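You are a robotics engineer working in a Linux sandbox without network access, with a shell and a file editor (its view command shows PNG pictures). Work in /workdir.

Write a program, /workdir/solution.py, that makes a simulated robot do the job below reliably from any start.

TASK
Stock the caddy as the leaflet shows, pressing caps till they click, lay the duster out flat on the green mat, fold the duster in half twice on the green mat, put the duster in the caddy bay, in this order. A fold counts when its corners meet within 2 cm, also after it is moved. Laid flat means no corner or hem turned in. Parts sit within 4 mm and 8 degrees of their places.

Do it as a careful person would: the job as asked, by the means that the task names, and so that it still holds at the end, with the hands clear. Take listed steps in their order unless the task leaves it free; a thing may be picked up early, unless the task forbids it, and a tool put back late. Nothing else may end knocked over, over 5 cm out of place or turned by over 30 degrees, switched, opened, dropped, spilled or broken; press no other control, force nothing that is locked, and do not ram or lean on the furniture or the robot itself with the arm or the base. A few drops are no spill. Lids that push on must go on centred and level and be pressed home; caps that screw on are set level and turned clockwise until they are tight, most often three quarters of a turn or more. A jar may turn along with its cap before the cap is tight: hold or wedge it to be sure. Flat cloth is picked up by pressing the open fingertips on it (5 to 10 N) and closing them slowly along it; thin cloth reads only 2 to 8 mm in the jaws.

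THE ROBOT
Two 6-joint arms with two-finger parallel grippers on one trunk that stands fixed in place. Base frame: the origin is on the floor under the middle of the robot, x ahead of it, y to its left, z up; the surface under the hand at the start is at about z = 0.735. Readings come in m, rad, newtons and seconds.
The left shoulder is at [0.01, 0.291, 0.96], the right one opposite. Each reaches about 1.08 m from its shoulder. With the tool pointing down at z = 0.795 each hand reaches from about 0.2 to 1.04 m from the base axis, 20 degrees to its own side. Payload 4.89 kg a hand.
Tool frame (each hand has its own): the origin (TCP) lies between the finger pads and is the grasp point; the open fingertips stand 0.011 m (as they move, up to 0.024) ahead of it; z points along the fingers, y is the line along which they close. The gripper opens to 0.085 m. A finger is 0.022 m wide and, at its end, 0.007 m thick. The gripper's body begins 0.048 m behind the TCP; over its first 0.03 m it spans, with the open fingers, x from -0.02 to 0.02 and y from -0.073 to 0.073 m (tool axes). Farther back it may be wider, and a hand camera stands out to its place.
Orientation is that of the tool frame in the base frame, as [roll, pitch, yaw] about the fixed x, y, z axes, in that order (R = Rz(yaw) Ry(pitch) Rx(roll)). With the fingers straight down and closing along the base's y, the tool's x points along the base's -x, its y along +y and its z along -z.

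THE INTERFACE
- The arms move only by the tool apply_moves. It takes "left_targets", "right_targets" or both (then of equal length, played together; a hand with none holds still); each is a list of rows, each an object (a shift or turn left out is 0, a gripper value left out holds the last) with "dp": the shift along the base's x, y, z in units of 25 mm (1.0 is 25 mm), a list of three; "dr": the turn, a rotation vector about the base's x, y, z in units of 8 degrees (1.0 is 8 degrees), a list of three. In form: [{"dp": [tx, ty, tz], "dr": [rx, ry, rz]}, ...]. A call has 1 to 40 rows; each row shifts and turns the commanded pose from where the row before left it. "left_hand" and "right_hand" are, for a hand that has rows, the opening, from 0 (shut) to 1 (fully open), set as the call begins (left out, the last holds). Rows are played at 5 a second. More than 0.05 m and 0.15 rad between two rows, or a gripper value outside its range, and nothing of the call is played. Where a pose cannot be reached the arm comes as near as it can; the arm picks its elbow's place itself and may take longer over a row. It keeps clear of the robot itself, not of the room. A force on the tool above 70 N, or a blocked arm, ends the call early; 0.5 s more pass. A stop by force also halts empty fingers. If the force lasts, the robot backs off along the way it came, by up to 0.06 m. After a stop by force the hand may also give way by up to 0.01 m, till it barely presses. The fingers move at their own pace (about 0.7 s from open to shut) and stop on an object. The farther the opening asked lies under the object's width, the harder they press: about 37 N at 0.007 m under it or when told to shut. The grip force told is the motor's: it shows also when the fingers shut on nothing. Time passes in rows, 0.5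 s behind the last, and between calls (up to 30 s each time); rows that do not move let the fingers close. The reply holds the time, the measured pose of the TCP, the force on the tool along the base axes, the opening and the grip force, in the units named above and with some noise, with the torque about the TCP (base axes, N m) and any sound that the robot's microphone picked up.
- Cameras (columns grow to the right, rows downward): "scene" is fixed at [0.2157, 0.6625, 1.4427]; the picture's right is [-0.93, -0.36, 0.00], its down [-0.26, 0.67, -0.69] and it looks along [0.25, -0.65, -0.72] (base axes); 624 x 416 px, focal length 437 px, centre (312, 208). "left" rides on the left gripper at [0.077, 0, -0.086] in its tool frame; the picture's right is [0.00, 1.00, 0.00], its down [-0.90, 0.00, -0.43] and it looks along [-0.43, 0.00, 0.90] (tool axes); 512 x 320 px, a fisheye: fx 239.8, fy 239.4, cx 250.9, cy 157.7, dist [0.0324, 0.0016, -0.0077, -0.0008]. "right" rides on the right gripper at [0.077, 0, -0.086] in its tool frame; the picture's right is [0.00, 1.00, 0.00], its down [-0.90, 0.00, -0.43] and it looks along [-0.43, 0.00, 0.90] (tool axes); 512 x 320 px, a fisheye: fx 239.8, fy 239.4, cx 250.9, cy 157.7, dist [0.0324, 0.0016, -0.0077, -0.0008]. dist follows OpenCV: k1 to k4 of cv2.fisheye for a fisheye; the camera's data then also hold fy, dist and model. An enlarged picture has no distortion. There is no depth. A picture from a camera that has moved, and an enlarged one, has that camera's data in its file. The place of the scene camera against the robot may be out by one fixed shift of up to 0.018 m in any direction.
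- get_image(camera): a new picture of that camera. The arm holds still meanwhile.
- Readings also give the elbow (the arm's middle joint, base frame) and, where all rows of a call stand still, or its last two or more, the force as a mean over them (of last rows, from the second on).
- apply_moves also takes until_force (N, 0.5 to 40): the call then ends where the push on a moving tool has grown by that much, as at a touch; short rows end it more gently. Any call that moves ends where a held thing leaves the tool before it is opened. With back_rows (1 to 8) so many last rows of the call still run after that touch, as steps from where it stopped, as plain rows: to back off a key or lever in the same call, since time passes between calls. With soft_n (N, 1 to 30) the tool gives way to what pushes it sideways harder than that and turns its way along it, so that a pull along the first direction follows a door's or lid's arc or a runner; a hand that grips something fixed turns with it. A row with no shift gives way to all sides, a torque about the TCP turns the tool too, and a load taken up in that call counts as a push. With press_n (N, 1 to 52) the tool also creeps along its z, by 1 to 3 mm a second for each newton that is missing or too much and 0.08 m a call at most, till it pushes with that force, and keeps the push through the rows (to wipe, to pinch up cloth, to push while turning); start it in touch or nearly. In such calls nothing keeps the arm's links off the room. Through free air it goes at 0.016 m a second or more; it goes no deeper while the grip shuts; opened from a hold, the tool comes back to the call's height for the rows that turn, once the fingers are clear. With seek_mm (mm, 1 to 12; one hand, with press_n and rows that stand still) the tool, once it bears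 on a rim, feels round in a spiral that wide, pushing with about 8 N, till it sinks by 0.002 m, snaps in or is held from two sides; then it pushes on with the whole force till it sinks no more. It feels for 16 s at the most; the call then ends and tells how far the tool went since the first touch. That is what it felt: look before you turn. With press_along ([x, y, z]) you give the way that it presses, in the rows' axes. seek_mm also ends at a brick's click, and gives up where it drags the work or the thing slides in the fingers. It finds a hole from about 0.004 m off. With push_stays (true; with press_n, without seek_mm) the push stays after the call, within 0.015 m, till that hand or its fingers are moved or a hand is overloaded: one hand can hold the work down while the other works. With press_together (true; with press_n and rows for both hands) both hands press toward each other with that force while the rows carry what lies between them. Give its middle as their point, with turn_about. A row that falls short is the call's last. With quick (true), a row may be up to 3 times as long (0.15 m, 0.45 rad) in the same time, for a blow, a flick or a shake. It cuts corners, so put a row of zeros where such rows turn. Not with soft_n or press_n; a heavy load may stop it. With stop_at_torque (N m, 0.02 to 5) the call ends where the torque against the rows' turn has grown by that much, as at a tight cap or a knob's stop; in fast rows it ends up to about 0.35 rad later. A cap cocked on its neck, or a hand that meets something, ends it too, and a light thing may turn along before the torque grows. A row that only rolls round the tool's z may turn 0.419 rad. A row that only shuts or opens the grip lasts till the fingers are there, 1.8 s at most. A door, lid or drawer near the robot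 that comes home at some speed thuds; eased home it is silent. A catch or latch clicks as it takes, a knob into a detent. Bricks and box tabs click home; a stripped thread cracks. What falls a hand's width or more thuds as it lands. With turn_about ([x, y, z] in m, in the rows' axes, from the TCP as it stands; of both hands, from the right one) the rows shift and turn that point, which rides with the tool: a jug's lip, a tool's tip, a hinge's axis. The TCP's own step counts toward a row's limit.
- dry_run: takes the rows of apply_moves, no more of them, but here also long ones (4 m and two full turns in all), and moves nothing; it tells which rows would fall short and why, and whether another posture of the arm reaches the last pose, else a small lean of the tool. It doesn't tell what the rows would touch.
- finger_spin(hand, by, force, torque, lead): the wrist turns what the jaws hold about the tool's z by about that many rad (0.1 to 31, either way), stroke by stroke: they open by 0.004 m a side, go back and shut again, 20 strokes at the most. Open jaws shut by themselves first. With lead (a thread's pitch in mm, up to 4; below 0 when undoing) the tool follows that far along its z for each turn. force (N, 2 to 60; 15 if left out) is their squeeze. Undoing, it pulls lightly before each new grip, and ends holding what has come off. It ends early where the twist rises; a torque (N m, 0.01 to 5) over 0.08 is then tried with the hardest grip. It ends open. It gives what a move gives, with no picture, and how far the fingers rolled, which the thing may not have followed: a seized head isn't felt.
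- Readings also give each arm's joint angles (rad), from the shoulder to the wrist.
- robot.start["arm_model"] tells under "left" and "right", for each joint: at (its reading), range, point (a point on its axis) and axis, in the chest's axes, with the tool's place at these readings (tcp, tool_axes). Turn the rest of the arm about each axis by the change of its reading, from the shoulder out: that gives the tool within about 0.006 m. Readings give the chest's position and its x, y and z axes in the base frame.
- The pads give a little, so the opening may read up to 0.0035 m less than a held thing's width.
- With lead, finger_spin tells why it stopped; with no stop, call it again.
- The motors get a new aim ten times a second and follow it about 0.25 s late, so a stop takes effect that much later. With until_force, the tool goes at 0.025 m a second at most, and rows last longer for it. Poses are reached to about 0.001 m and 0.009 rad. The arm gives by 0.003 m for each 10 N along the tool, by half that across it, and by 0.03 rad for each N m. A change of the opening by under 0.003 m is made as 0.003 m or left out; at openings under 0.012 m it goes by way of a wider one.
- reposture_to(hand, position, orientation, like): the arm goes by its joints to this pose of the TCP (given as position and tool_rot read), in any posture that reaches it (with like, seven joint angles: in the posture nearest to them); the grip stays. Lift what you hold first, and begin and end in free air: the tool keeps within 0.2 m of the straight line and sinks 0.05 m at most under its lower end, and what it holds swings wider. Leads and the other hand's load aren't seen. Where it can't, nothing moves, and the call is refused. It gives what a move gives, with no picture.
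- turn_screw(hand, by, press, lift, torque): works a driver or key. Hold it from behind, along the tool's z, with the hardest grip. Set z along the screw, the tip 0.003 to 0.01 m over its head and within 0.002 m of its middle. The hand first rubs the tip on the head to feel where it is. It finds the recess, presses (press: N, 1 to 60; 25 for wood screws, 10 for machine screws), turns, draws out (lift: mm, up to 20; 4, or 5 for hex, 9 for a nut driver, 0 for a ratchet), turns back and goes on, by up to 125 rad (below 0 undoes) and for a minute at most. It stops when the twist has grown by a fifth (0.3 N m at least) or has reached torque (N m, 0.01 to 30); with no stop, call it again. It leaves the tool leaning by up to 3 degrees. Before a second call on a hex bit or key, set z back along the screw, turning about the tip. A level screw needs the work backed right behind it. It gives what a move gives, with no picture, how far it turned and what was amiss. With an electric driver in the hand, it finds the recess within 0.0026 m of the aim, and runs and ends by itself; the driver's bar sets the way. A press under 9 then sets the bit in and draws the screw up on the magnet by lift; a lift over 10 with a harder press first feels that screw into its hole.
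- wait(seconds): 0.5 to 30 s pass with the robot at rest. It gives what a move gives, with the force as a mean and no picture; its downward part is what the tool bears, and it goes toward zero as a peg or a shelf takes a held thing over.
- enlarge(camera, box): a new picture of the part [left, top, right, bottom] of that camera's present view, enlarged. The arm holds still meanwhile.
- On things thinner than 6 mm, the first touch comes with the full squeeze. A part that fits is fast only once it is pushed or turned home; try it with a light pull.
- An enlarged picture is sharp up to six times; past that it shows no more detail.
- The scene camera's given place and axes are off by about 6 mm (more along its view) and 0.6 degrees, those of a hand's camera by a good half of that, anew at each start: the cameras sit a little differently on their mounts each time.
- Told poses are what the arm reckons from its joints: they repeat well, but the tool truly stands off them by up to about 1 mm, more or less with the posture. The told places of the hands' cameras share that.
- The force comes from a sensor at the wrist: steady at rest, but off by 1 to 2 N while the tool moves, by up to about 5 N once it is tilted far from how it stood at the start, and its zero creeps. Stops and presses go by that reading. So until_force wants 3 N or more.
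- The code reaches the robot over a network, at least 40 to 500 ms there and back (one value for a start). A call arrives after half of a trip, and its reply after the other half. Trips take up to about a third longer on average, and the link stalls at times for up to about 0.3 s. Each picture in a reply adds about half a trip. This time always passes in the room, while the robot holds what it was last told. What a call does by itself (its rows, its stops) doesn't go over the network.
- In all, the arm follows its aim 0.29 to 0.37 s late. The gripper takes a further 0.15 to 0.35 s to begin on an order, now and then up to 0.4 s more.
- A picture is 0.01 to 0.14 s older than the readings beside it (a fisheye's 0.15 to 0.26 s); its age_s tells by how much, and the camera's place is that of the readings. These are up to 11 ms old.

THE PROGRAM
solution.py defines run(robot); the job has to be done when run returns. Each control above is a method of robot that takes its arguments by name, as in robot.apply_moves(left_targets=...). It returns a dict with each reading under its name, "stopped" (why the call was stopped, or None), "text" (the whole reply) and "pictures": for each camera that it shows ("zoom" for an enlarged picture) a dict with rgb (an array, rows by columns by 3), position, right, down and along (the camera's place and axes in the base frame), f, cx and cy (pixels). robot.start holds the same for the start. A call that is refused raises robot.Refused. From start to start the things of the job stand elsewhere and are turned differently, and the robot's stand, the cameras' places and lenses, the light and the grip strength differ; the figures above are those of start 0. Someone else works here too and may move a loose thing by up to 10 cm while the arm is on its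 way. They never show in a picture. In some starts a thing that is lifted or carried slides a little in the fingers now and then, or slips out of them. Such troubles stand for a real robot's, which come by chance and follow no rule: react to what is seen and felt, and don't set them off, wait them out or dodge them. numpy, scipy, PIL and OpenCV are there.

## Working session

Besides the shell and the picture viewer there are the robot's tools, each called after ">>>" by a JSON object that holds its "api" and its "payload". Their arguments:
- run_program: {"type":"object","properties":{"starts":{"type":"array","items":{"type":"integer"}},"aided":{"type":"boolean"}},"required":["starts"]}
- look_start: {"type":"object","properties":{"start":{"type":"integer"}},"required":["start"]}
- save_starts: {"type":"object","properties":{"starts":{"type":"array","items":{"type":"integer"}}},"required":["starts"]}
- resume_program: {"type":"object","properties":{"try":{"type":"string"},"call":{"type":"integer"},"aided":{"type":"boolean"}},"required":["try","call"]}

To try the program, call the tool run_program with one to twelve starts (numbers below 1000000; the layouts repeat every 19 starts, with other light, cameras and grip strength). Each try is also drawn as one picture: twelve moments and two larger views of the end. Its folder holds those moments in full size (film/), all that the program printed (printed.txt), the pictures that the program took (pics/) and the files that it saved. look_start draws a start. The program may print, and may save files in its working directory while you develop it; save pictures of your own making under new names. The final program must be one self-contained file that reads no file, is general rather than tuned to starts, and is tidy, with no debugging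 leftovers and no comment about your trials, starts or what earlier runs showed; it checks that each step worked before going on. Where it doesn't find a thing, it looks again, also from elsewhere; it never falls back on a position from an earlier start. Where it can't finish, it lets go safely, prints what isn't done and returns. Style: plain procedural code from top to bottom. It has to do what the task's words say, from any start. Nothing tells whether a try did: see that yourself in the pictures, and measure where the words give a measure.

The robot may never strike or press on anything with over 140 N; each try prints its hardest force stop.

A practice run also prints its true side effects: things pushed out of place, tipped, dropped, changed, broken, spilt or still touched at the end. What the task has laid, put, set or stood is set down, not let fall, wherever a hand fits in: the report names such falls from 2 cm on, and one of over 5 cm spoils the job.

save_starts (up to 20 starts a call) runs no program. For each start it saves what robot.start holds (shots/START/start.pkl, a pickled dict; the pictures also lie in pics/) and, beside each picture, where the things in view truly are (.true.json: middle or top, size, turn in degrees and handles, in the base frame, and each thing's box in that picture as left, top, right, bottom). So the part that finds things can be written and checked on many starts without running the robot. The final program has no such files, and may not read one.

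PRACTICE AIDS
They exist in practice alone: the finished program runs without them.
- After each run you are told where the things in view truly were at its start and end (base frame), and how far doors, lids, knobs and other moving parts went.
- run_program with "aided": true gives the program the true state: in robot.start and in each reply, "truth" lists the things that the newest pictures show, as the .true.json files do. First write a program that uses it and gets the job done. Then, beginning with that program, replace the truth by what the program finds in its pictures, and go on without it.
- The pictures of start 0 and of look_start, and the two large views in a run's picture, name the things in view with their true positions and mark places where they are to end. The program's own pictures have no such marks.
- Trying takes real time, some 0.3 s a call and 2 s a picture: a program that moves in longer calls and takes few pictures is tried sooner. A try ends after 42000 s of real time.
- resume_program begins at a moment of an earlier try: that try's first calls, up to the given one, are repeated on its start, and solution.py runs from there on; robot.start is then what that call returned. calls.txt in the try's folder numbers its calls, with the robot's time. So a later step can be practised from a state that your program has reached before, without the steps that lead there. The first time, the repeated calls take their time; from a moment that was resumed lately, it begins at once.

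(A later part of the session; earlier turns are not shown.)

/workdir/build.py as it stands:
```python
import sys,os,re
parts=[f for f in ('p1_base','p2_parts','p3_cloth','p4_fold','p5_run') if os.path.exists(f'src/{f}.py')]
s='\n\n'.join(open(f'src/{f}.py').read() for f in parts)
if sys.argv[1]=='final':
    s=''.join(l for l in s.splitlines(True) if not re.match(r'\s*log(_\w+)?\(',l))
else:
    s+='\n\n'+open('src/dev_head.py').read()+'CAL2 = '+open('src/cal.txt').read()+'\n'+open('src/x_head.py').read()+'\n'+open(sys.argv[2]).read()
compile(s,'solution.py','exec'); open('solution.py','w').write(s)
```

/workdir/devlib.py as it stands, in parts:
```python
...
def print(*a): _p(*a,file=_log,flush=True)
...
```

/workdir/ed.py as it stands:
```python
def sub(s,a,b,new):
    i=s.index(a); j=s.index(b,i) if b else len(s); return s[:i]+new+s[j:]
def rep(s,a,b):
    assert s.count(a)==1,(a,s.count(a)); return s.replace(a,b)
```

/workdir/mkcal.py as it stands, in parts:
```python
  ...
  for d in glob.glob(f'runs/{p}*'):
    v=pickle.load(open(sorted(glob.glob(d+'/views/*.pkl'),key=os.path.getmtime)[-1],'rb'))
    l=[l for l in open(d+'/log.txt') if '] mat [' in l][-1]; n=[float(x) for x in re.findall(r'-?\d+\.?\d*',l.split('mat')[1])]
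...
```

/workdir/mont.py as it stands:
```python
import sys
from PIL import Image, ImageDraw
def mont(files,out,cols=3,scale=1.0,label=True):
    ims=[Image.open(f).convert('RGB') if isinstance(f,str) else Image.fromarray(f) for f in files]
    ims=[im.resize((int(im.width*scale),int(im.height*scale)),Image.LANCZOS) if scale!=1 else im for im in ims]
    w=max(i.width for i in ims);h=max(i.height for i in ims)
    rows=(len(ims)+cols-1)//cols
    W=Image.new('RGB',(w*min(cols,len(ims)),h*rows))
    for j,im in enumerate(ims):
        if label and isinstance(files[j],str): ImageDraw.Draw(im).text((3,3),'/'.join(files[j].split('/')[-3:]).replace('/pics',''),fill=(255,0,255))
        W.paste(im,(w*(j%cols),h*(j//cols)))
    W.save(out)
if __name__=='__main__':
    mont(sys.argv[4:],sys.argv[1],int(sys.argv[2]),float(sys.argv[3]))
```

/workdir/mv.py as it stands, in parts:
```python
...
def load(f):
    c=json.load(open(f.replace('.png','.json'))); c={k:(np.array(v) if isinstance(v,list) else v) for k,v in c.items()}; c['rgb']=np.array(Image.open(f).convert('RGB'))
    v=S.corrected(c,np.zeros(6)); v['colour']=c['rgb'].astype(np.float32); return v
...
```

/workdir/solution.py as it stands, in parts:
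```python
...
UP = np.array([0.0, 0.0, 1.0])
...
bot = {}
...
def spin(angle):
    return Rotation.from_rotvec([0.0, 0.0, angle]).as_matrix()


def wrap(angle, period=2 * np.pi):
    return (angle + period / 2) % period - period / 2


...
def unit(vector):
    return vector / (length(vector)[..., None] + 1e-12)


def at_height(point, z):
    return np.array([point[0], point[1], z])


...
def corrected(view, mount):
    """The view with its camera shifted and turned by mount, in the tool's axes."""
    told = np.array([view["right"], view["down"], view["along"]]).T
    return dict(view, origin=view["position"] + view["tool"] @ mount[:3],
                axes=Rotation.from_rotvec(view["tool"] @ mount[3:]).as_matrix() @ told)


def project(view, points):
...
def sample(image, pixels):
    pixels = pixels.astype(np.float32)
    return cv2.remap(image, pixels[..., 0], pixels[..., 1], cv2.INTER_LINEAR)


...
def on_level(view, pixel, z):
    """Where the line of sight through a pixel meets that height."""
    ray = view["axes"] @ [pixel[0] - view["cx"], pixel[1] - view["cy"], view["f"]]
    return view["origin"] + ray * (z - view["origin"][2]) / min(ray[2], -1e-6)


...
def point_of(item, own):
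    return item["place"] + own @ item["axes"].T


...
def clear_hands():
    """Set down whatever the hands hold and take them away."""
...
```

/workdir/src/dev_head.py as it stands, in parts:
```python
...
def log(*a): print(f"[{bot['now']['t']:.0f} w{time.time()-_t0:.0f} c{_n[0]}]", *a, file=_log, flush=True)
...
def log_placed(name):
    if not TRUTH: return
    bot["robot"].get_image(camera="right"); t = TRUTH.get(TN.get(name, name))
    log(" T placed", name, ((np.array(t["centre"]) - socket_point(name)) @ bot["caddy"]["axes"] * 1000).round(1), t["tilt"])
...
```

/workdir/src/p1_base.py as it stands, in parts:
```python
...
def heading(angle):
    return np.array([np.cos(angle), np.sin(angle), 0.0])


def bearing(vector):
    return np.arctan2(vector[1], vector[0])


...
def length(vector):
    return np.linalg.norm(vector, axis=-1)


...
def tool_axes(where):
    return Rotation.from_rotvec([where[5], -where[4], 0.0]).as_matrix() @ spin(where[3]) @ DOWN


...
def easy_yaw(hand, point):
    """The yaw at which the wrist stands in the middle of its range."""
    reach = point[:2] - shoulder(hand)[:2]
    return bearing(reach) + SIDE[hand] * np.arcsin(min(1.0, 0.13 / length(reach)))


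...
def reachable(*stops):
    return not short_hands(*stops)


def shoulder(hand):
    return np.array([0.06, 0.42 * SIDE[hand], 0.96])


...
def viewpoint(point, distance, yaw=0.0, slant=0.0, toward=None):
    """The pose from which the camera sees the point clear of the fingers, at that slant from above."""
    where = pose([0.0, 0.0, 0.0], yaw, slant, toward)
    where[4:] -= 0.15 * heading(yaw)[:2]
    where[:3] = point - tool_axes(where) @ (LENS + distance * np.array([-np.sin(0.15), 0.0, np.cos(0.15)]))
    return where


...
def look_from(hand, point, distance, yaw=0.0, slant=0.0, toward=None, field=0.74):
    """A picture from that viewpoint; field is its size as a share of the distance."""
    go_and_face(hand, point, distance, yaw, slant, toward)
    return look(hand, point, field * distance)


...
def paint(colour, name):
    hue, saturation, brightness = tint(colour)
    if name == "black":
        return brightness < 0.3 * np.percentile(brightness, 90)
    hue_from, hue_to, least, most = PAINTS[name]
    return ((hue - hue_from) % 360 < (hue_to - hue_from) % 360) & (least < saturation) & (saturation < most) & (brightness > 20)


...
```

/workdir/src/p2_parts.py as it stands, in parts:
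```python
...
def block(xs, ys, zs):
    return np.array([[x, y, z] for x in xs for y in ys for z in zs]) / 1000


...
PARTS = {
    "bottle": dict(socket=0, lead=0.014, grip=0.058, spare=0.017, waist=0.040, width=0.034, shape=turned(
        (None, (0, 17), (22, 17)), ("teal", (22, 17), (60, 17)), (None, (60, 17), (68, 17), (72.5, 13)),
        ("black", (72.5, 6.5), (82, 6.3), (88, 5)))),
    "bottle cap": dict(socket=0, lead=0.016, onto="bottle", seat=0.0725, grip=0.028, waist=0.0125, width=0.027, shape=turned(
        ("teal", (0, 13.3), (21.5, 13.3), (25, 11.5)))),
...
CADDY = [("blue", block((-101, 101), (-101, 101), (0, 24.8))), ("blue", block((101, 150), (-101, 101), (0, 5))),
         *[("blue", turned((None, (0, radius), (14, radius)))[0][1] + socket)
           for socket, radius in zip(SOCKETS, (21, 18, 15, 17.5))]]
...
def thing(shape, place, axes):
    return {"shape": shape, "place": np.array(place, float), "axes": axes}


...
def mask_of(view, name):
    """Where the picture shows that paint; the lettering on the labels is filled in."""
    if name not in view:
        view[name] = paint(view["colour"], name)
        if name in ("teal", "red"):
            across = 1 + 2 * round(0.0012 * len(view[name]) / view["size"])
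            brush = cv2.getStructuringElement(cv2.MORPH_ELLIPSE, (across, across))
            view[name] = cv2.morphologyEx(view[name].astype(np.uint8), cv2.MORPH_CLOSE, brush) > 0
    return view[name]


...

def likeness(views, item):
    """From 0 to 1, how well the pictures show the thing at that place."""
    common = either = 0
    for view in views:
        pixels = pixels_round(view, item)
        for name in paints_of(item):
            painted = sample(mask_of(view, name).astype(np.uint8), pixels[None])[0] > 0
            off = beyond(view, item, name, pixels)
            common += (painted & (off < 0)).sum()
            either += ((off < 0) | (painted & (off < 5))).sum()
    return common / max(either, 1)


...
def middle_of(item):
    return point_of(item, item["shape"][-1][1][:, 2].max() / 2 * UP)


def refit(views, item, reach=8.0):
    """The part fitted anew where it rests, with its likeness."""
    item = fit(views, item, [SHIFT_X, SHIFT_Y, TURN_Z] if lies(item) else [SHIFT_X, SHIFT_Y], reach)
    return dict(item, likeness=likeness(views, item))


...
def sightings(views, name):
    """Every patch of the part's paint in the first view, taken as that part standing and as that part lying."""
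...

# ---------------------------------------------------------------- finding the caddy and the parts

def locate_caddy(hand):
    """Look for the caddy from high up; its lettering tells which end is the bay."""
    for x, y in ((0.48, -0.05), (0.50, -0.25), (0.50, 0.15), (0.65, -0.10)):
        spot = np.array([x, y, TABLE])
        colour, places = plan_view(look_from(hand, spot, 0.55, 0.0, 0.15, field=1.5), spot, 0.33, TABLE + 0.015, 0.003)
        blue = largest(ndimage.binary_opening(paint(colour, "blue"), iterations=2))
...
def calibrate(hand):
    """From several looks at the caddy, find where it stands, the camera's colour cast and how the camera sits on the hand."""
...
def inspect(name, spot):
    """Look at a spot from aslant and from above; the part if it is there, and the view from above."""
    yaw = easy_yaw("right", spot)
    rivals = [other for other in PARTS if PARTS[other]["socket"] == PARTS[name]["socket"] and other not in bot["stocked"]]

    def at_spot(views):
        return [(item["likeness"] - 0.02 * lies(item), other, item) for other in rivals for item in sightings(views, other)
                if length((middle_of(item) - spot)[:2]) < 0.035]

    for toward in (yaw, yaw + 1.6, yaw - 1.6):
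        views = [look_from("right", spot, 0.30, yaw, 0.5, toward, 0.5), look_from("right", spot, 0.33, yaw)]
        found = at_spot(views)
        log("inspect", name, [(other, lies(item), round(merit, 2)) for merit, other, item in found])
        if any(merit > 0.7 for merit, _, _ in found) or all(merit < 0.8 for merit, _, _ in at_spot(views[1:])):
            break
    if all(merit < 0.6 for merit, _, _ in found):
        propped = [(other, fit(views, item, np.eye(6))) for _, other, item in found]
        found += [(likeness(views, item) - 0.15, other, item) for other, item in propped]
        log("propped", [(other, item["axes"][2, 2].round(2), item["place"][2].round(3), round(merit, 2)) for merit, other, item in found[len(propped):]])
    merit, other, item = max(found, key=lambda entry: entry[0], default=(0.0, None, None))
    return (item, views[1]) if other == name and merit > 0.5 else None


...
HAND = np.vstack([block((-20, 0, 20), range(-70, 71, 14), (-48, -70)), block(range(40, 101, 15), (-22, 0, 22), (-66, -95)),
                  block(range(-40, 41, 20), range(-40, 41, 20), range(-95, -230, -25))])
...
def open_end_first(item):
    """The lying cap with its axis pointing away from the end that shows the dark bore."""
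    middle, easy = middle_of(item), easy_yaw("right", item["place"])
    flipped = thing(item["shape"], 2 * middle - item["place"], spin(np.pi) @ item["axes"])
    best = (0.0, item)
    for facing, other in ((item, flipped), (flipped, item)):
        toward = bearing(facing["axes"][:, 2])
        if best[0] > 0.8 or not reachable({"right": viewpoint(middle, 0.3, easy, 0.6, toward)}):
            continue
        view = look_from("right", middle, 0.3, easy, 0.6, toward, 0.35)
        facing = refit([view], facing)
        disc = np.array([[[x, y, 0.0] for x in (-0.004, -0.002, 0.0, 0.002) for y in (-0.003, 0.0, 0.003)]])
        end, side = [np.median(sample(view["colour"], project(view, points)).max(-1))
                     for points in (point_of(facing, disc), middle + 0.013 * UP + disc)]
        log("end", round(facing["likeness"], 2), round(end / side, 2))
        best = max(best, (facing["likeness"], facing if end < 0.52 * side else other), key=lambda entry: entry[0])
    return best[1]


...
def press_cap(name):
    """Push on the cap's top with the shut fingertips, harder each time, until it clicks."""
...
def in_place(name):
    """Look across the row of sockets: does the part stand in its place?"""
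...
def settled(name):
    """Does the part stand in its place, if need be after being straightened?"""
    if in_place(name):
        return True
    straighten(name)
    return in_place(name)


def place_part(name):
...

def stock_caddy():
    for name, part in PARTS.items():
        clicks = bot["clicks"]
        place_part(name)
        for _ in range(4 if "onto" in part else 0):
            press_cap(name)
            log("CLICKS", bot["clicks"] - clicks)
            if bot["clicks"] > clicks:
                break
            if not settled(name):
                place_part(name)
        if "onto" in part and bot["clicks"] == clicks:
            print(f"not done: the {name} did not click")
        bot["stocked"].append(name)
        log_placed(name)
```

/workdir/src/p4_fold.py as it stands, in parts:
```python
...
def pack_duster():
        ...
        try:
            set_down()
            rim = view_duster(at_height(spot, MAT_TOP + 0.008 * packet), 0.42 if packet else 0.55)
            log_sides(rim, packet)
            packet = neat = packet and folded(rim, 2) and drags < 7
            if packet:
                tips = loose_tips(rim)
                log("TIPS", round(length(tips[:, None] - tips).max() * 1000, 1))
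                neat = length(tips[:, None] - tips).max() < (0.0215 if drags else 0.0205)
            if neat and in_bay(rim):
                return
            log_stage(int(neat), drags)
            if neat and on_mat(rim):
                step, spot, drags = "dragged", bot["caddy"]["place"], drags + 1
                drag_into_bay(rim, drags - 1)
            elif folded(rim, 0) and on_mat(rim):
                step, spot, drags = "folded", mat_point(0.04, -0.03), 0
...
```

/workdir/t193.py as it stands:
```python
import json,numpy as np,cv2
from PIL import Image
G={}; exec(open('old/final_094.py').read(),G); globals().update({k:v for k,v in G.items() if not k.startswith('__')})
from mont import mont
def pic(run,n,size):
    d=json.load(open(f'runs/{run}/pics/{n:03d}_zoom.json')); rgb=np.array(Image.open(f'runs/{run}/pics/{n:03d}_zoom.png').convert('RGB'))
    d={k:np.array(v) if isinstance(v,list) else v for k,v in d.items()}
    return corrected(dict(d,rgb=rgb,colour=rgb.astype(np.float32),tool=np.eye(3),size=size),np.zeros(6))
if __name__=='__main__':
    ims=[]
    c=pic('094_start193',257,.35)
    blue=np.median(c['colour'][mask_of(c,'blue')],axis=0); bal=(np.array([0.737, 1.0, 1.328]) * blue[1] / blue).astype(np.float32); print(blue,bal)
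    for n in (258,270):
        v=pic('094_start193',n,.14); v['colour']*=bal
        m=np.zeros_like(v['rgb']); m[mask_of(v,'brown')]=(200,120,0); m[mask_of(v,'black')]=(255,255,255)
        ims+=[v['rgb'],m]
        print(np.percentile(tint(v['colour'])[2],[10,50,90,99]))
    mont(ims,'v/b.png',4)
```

```bash
cd /workdir; python3 - <<'E'
from ed import *
s=open('src/p1_base.py').read()
s=rep(s,'''        return brightness < 0.3 * np.percentile(brightness, 90)
''','''        return (brightness < 0.3 * np.percentile(brightness, 90)) & ~(paint(colour, "blue") & (saturation > 0.45))
''')
open('src/p1_base.py','w').write(s)
s=open('src/p2_parts.py').read()
s=rep(s,'''the lettering on the labels is filled in."""''','''the lettering on labels and the glints on bristles are filled in."""''')
s=rep(s,'''if name in ("teal", "red"):''','''if name in ("teal", "red", "black"):''')
s=rep(s,'''    for toward in (yaw, yaw + 1.6, yaw - 1.6):
        views = [look_from("right", spot, 0.30, yaw, 0.5, toward, 0.5), look_from("right", spot, 0.33, yaw)]
''','''    for toward, distance in ((yaw, 0.30), (yaw + 1.6, OVER_LEAFLETS), (yaw - 1.6, OVER_LEAFLETS)):
        views = [look_from("right", spot, distance, yaw, 0.5, toward, 0.15 / distance), look_from("right", spot, 0.33, yaw)]
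''')
s=rep(s,'''# ---------------------------------------------------------------- finding the caddy and the parts

''','''# ---------------------------------------------------------------- finding the caddy and the parts

# From this far off the hand can look aslant from any side and stay above the leaflets.
OVER_LEAFLETS = 0.44


''')
s=rep(s,'''    for facing, other in ((item, flipped), (flipped, item)):
        toward = bearing(facing["axes"][:, 2])
        if best[0] > 0.8 or not reachable({"right": viewpoint(middle, 0.3, easy, 0.6, toward)}):
            continue
        view = look_from("right", middle, 0.3, easy, 0.6, toward, 0.35)
''','''    ends = sorted((item, flipped), key=lambda end: -end["axes"][:, 2] @ heading(easy))
    for facing, other in (ends, ends[::-1]):
        toward = bearing(facing["axes"][:, 2])
        if best[0] > 0.8 or not reachable({"right": viewpoint(middle, OVER_LEAFLETS, easy, 0.55, toward)}):
            continue
        view = look_from("right", middle, OVER_LEAFLETS, easy, 0.55, toward, 0.27)
''')
open('src/p2_parts.py','w').write(s)
E
python3 build.py final; python3 - <<'E'
import json,glob,numpy as np
G={}; exec(open('/workdir/solution.py').read(),G); globals().update({k:v for k,v in G.items() if not k.startswith('__')})
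pts=np.vstack([HAND,block((-11,11),(-50,50),(11,))])
w=viewpoint(np.array([.694,-.37,.749]),0.3,easy_yaw('right',np.array([.694,-.37,0])),0.6,np.radians(123)); P=w[:3]+pts@tool_axes(w).T
inside=(P[:,1]<-0.48)&(P[:,0]<0.885)&(P[:,2]<0.735+1.37*(P[:,0]-0.69)); print('197 old: hand points within the stand',inside.sum(),w[:3].round(3), 'nearest',np.min(np.maximum(P[:,1]+0.48,(P[:,2]-0.735-1.37*(P[:,0]-0.69))/1.7)).round(3))
for s in range(19):
    seen={}
    for f in glob.glob(f'/workdir/shots/{s}/**/*.true.json',recursive=True):
        d=json.load(open(f)); d=d if isinstance(d,list) else d.get('things',d)
        for t in d: seen[t['name']]=t
    c=seen.get('brush cap')
    if not c: continue
    m=np.array(c['centre']); e=easy_yaw('right',m); o=[]
    for t in sorted(np.radians([c['yaw'],c['yaw']+180]),key=lambda t:-heading(t)@heading(e)):
        w=viewpoint(m,0.44,e,0.55,t); wr=w[:3]-0.242*tool_axes(w)[:,2]
        o.append((wr.round(2).tolist(),round(length(wr-shoulder('right')),2),round((w[:3]+pts@tool_axes(w).T)[:,2].min(),3)))
    print(s,m[:2],c['yaw'],o)
E
grep -h "\] end " runs/08*/log.txt runs/09*/log.txt | awk '{print $5"/"$6}' | tr '\n' ' '
```

```text
197 old: hand points within the stand 38 [ 0.814 -0.471  0.893] nearest -0.04
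0 [ 0.323 -0.324] 140.0 [([0.18, -0.13, 1.29], np.float64(0.45), np.float64(1.042)), ([0.64, -0.53, 1.2], np.float64(0.64), np.float64(0.985))]
1 [ 0.674 -0.422] -103.0 [([0.7, -0.74, 1.25], np.float64(0.77), np.float64(1.005)), ([0.84, -0.14, 1.24], np.float64(0.87), np.float64(1.004))]
2 [ 0.844 -0.256] -104.0 [([0.86, -0.55, 1.26], np.float64(0.87), np.float64(1.016)), ([1.01, 0.04, 1.23], np.float64(1.09), np.float64(0.995))]
3 [ 0.829 -0.255] -89.0 [([0.93, -0.56, 1.25], np.float64(0.93), np.float64(1.005)), ([0.92, 0.06, 1.24], np.float64(1.02), np.float64(1.003))]
4 [ 0.609 -0.357] -76.0 [([0.63, -0.07, 1.26], np.float64(0.74), np.float64(1.019)), ([0.78, -0.66, 1.23], np.float64(0.8), np.float64(0.993))]
5 [ 0.74  -0.372] 121.0 [([0.67, -0.11, 1.28], np.float64(0.76), np.float64(1.029)), ([0.99, -0.64, 1.21], np.float64(0.99), np.float64(0.987))]
6 [ 0.729 -0.095] 32.0 [([0.55, -0.24, 1.3], np.float64(0.62), np.float64(1.052)), ([1.07, 0.09, 1.2], np.float64(1.15), np.float64(0.988))]
7 [ 0.694 -0.37 ] 123.0 [([0.62, -0.12, 1.28], np.float64(0.71), np.float64(1.031)), ([0.95, -0.63, 1.21], np.float64(0.95), np.float64(0.987))]
8 [ 0.557 -0.217] 40.0 [([0.41, -0.41, 1.29], np.float64(0.48), np.float64(1.042)), ([0.88, -0.01, 1.2], np.float64(0.95), np.float64(0.985))]
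9 [ 0.392 -0.182] 173.0 [([0.17, -0.11, 1.29], np.float64(0.47), np.float64(1.047)), ([0.78, -0.19, 1.2], np.float64(0.79), np.float64(0.986))]
10 [ 0.437 -0.565] 157.0 [([0.22, -0.5, 1.3], np.float64(0.38), np.float64(1.052)), ([0.78, -0.74, 1.2], np.float64(0.82), np.float64(0.987))]
11 [ 0.763 -0.317] -132.0 [([0.65, -0.55, 1.28], np.float64(0.68), np.float64(1.03)), ([1.06, -0.1, 1.21], np.float64(1.08), np.float64(0.987))]
12 [ 0.637 -0.398] -9.0 [([0.42, -0.37, 1.3], np.float64(0.5), np.float64(1.06)), ([1.02, -0.46, 1.19], np.float64(0.99), np.float64(0.992))]
13 [ 0.824 -0.129] 153.0 [([0.64, 0.03, 1.29], np.float64(0.8), np.float64(1.038)), ([1.18, -0.25, 1.2], np.float64(1.16), np.float64(0.985))]
14 [ 0.673 -0.327] -81.0 [([0.72, -0.03, 1.26], np.float64(0.82), np.float64(1.013)), ([0.82, -0.63, 1.23], np.float64(0.83), np.float64(0.997))]
15 [ 0.562 -0.463] 28.0 [([0.38, -0.64, 1.28], np.float64(0.5), np.float64(1.032)), ([0.91, -0.35, 1.21], np.float64(0.89), np.float64(0.986))]
16 [ 0.514 -0.288] -146.0 [([0.35, -0.46, 1.29], np.float64(0.44), np.float64(1.041)), ([0.85, -0.12, 1.2], np.float64(0.88), np.float64(0.985))]
17 [ 0.439 -0.263] 38.0 [([0.29, -0.45, 1.29], np.float64(0.4), np.float64(1.041)), ([0.77, -0.07, 1.2], np.float64(0.82), np.float64(0.985))]
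18 [ 0.628 -0.396] 127.0 [([0.53, -0.16, 1.28], np.float64(0.63), np.float64(1.036)), ([0.9, -0.65, 1.21], np.float64(0.91), np.float64(0.986))]
0.96/0.62 0.93/0.52 0.93/0.23 0.94/0.25 0.95/0.77 0.93/0.24 0.94/0.23 0.94/0.27 0.84/0.54 0.87/0.16 0.94/0.73 0.93/0.59 0.93/0.33 0.93/0.14 0.95/0.24 0.94/0.25 0.94/0.75 0.95/0.28 0.94/0.74 0.94/0.25 0.6/0.05 0.93/0.59 0.83/0.15 0.93/0.33 0.95/0.18 0.95/0.28 0.94/0.25 0.96/0.64 0.94/0.23 0.94/0.25 0.9/0.53 0.94/0.21 0.95/0.76 0.92/0.52 0.93/0.29 0.95/0.28 0.98/0.55 0.92/0.26 0.94/0.32 0.94/0.66 0.95/0.56 
```

```bash
cd /workdir; cat > tend.py <<'E'
import glob,re,os,pickle,cv2,numpy as np
from mont import mont
ims=[];allr=[]
for f in sorted(glob.glob('runs/0*/log.txt')):
    for l in open(f):
        m=re.match(r'\[\d+ w\d+ c(\d+)\] end ([\d.]+) ([\d.]+)$',l.strip())
        if m:
            allr.append(float(m[3]))
            p=f'{os.path.dirname(f)}/views/{int(m[1]):03d}.pkl'
            if 0.33<=float(m[3])<=0.54 and os.path.exists(p):
                im=cv2.imdecode(pickle.load(open(p,'rb'))['png'],1)[106:406,106:406].copy()
                cv2.putText(im,f'{f[5:-8]} {m[2]} {m[3]}',(3,16),0,0.55,(255,0,255),2); ims.append((float(m[3]),im))
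print(sorted(allr)); ims.sort(key=lambda e:e[0]); mont([i for _,i in ims],'v/b.png',6,0.8)
E
python3 tend.py
```

```text
[0.03, 0.05, 0.14, 0.15, 0.15, 0.15, 0.16, 0.16, 0.16, 0.16, 0.18, 0.18, 0.19, 0.2, 0.2, 0.21, 0.22, 0.22, 0.23, 0.23, 0.23, 0.23, 0.23, 0.24, 0.24, 0.24, 0.24, 0.24, 0.25, 0.25, 0.25, 0.25, 0.25, 0.25, 0.25, 0.25, 0.26, 0.26, 0.26, 0.27, 0.27, 0.27, 0.27, 0.27, 0.27, 0.28, 0.28, 0.28, 0.28, 0.28, 0.28, 0.29, 0.29, 0.3, 0.32, 0.33, 0.33, 0.33, 0.35, 0.35, 0.36, 0.36, 0.52, 0.52, 0.53, 0.53, 0.54, 0.55, 0.56, 0.57, 0.57, 0.59, 0.59, 0.62, 0.64, 0.65, 0.65, 0.66, 0.73, 0.74, 0.75, 0.75, 0.75, 0.75, 0.76, 0.77, 0.77, 0.78, 0.79, 0.98, 0.99, 1.03, 1.05, 1.85]
```

View /workdir/v/b.png

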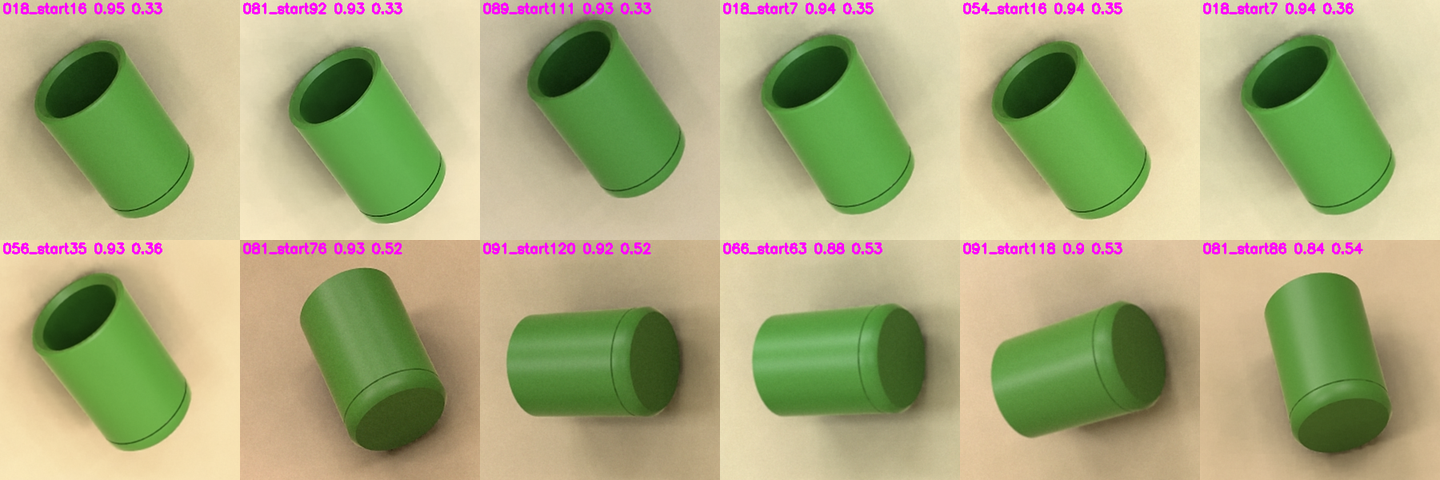

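```bash
cd /workdir; python3 - <<'E'
from ed import *
s=open('src/p2_parts.py').read()
s=sub(s,'''    ends = sorted((item, flipped)''','''        facing = refit([view], facing)''','''    near, far = sorted((item, flipped), key=lambda end: -end["axes"][:, 2] @ heading(easy))
    for facing, other, distance, swing in ((near, far, 0.30, 1.15), (far, near, OVER_LEAFLETS, np.pi)):
        toward = easy + np.clip(wrap(bearing(facing["axes"][:, 2]) - easy), -swing, swing)
        if best[0] > 0.8 or not reachable({"right": viewpoint(middle, distance, easy, 0.6, toward)}):
            continue
        view = look_from("right", middle, distance, easy, 0.6, toward, 0.11 / distance)
''')
s=rep(s,'end < 0.52 * side','end < 0.44 * side')
s=sub(s,'def stock_caddy():',None,'''def stock(name):
    """Put the part in its place and, if it is a cap, press it until it clicks."""
    clicks = bot["clicks"]
    try:
        place_part(name)
    except RuntimeError as trouble:
        print("trying again:", trouble)
        clear_hands()
        calibrate("right")
        if not in_place(name):
            place_part(name)
    if "onto" not in PARTS[name]:
        return
    for _ in range(4):
        press_cap(name)
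        log("CLICKS", bot["clicks"] - clicks)
        if bot["clicks"] > clicks:
            return
        if not settled(name):
            place_part(name)
    print(f"not done: the {name} did not click")


def stock_caddy():
    for name in PARTS:
        stock(name)
        bot["stocked"].append(name)
        log_placed(name)
''')
open('src/p2_parts.py','w').write(s)
s=open('src/p4_fold.py').read()
s=rep(s,'(0.0215 if drags else 0.0205)','0.02')
open('src/p4_fold.py','w').write(s)
E
python3 build.py final; cp solution.py old/final_095.py; diff old/final_094.py solution.py; awk 'length>130' solution.py; python3 -m pyflakes solution.py 2>&1 | head
python3 - <<'E'
import re
src=open('t193.py').read().replace('old/final_094.py','solution.py').split("if __name__")[0]; exec(src)
for n in (258,270):
    v=pic('094_start193',n,.14); foot=on_level(v,(259,233),0.756); e=thing(PARTS['brush']['shape'],at_height(foot,0.742),np.eye(3)); s=refit([v],e); print(round(s['likeness'],2),((s['place']-e['place'])*1000).round(1))
v=pic('094_start197',310,.15); t=pic('094_start197',314,.24); bot['caddy']=thing(CADDY,[.37,.02,.736],spin(-.85))
it=max(sightings([v,t],'brush cap'),key=lambda i:i['likeness']); print(it['likeness'],it['axes'][:,2])
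calls=[]
G.update(reachable=lambda *a:True, look_from=lambda *a:(calls.append(a[2:]),v)[1])
print(open_end_first(it)['axes'][:,2],calls)
m=middle_of(it); print(open_end_first(thing(it['shape'],2*m-it['place'],spin(np.pi)@it['axes']))['axes'][:,2])
E
```

```text
351c351
<         return brightness < 0.3 * np.percentile(brightness, 90)
---
>         return (brightness < 0.3 * np.percentile(brightness, 90)) & ~(paint(colour, "blue") & (saturation > 0.45))
434c434
<     """Where the picture shows that paint; the lettering on the labels is filled in."""
---
>     """Where the picture shows that paint; the lettering on labels and the glints on bristles are filled in."""
437c437
<         if name in ("teal", "red"):
---
>         if name in ("teal", "red", "black"):
558a559,562
> # From this far off the hand can look aslant from any side and stay above the leaflets.
> OVER_LEAFLETS = 0.44
> 
> 
645,646c649,650
<     for toward in (yaw, yaw + 1.6, yaw - 1.6):
<         views = [look_from("right", spot, 0.30, yaw, 0.5, toward, 0.5), look_from("right", spot, 0.33, yaw)]
---
>     for toward, distance in ((yaw, 0.30), (yaw + 1.6, OVER_LEAFLETS), (yaw - 1.6, OVER_LEAFLETS)):
>         views = [look_from("right", spot, distance, yaw, 0.5, toward, 0.15 / distance), look_from("right", spot, 0.33, yaw)]
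881,883c885,888
<     for facing, other in ((item, flipped), (flipped, item)):
<         toward = bearing(facing["axes"][:, 2])
<         if best[0] > 0.8 or not reachable({"right": viewpoint(middle, 0.3, easy, 0.6, toward)}):
---
>     near, far = sorted((item, flipped), key=lambda end: -end["axes"][:, 2] @ heading(easy))
>     for facing, other, distance, swing in ((near, far, 0.30, 1.15), (far, near, OVER_LEAFLETS, np.pi)):
>         toward = easy + np.clip(wrap(bearing(facing["axes"][:, 2]) - easy), -swing, swing)
>         if best[0] > 0.8 or not reachable({"right": viewpoint(middle, distance, easy, 0.6, toward)}):
885c890
<         view = look_from("right", middle, 0.3, easy, 0.6, toward, 0.35)
---
>         view = look_from("right", middle, distance, easy, 0.6, toward, 0.11 / distance)
890c895
<         best = max(best, (facing["likeness"], facing if end < 0.52 * side else other), key=lambda entry: entry[0])
---
>         best = max(best, (facing["likeness"], facing if end < 0.44 * side else other), key=lambda entry: entry[0])
1025,1027c1030,1033
< def stock_caddy():
<     for name, part in PARTS.items():
<         clicks = bot["clicks"]
---
> def stock(name):
>     """Put the part in its place and, if it is a cap, press it until it clicks."""
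>     clicks = bot["clicks"]
>     try:
1029,1036c1035,1054
<         for _ in range(4 if "onto" in part else 0):
<             press_cap(name)
<             if bot["clicks"] > clicks:
<                 break
<             if not settled(name):
<                 place_part(name)
<         if "onto" in part and bot["clicks"] == clicks:
<             print(f"not done: the {name} did not click")
---
>     except RuntimeError as trouble:
>         print("trying again:", trouble)
>         clear_hands()
>         calibrate("right")
>         if not in_place(name):
>             place_part(name)
>     if "onto" not in PARTS[name]:
>         return
>     for _ in range(4):
>         press_cap(name)
>         if bot["clicks"] > clicks:
>             return
>         if not settled(name):
>             place_part(name)
>     print(f"not done: the {name} did not click")
> 
> 
> def stock_caddy():
>     for name in PARTS:
>         stock(name)
1721c1739
<                 neat = length(tips[:, None] - tips).max() < (0.0215 if drags else 0.0205)
---
>                 neat = length(tips[:, None] - tips).max() < 0.02
    """Take the caddy by a side wall, if it can be the one that goes ahead, lift it a little and set it down as the goal stands."""
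python3.13: No module named pyflakes
0.71 [0.3 1.3 0. ]
0.7 [0.5 1.4 0. ]
0.9065716547901821 [-0.49295035  0.87005744  0.        ]
[-0.49295035  0.87005744  0.        ] [(0.3, np.float64(-0.1515934005929255), 0.6, np.float64(-1.0553188300595822), 0.3666666666666667)]
[-0.49295035  0.87005744  0.        ]
```

```bash
cd /workdir; cat > tend2.py <<'E'
import glob,re,os,pickle
from multiprocessing import Pool
exec(open('t193.py').read().replace('old/final_094.py','solution.py').split("if __name__")[0])
bot['caddy']=thing(CADDY,[5,5,.736],spin(0))
def stored(p):
    d=pickle.load(open(p,'rb')); d['rgb']=cv2.imdecode(d['png'],1)
    d['colour']=d['rgb'].astype(np.float32)*d['balance']['right']; d.setdefault('size',0.12); return corrected(d,d['mount']['right'])
jobs=[]
for f in sorted(glob.glob('runs/0[5-9]*/log.txt')):
    last=''
    for l in open(f):
        if '] inspect' in l: last=l
        m=re.match(r'\[\d+ w\d+ c(\d+)\] end ([\d.]+) ([\d.]+)$',l.strip())
        if m and float(m[2])>0.8 and 'inspect brush cap' in last:
            ns=sorted(int(os.path.basename(p)[:-4]) for p in glob.glob(os.path.dirname(f)+'/views/*.pkl'))
            if int(m[1]) in ns:
                i=ns.index(int(m[1])); jobs.append(([f'{os.path.dirname(f)}/views/{n:03d}.pkl' for n in ns[i-2:i+1]],float(m[3])))
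def job(j):
    try:
        a,t,e=[stored(p) for p in j[0]]
        it=max(sightings([e,t],'brush cap'),key=lambda i:i['likeness']); m=middle_of(it)
        fl=thing(it['shape'],2*m-it['place'],spin(np.pi)@it['axes'])
        def near(v): return max((it,fl),key=lambda x:x['axes'][:,2]@(m-v['origin']))
        truth=near(e) if j[1]<0.44 else (fl if near(e) is it else it)
        out=[]
        for v in (a,e):
            f=refit([v],near(v)); d=unit(m-v['origin']); off=abs(wrap(bearing(d)-bearing(f['axes'][:,2])))
            disc=np.array([[[x,y,0.] for x in (-.004,-.002,0,.002) for y in (-.003,0,.003)]])
            S=lambda p:sample(v['colour'],project(v,p)).max(-1)
            side=np.median(S(m+0.013*UP+disc))
            ring=lambda r:np.array([[r*heading(k*np.pi/12) for k in range(24)]])
            face=S(point_of(f,np.concatenate([ring(r) for r in (.003,.006,.008)],1)))
            out.append((near(v) is truth,np.degrees(off),np.median(S(point_of(f,disc)))/side,np.percentile(face,20)/side,f['likeness']))
        return out
    except Exception as x: return []
if __name__=='__main__':
    with Pool(2) as p: R=np.array(sum(p.map(job,jobs),[]))
    R=R[R[:,4]>0.75]
    for lo,hi in ((0,5),(5,30),(30,50),(50,70)):
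        for o in (1,0):
            r=R[(R[:,0]==o)&(R[:,1]>=lo)&(R[:,1]<hi)]
            if len(r): print(lo,hi,'open' if o else 'shut',len(r),'median test',r[:,2].min().round(2),r[:,2].max().round(2),'p20 test',r[:,3].min().round(2),r[:,3].max().round(2))
E
time python3 tend2.py
```

```text
0 5 open 50 median test 0.14 0.36 p20 test 0.13 0.33
0 5 shut 28 median test 0.52 0.79 p20 test 0.49 0.76
5 30 open 8 median test 0.21 0.34 p20 test 0.18 0.29
5 30 shut 9 median test 0.59 0.86 p20 test 0.57 0.81
30 50 open 21 median test 0.23 0.46 p20 test 0.2 0.41
30 50 shut 8 median test 0.75 0.89 p20 test 0.72 0.87
50 70 open 8 median test 0.44 0.68 p20 test 0.4 0.68
50 70 shut 2 median test 0.93 1.03 p20 test 0.91 0.97
real	0m11.883s
user	0m19.803s
sys	0m0.942s
```

```bash
cd /workdir; python3 - <<'E'
from ed import *
s=open('src/p4_fold.py').read()
s=rep(s,'Take the caddy by a side wall, if it can be the one that goes ahead, lift it a little and set it down as the goal stands.','Take the caddy by a side wall, the leading one if in reach, lift it a little and set it down as the goal stands.')
open('src/p4_fold.py','w').write(s)
E
python3 build.py final; cp solution.py old/final_095.py; wc solution.py; grep -n "log" solution.py | head; df -h /workdir | tail -1
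```

```text
 1878 10948 87752 solution.py
440:            view[name] = cv2.morphologyEx(view[name].astype(np.uint8), cv2.MORPH_CLOSE, brush) > 0
691:    level = np.log(brightness + 10)
/dev/vda        252G   12G   70G  15% /
```

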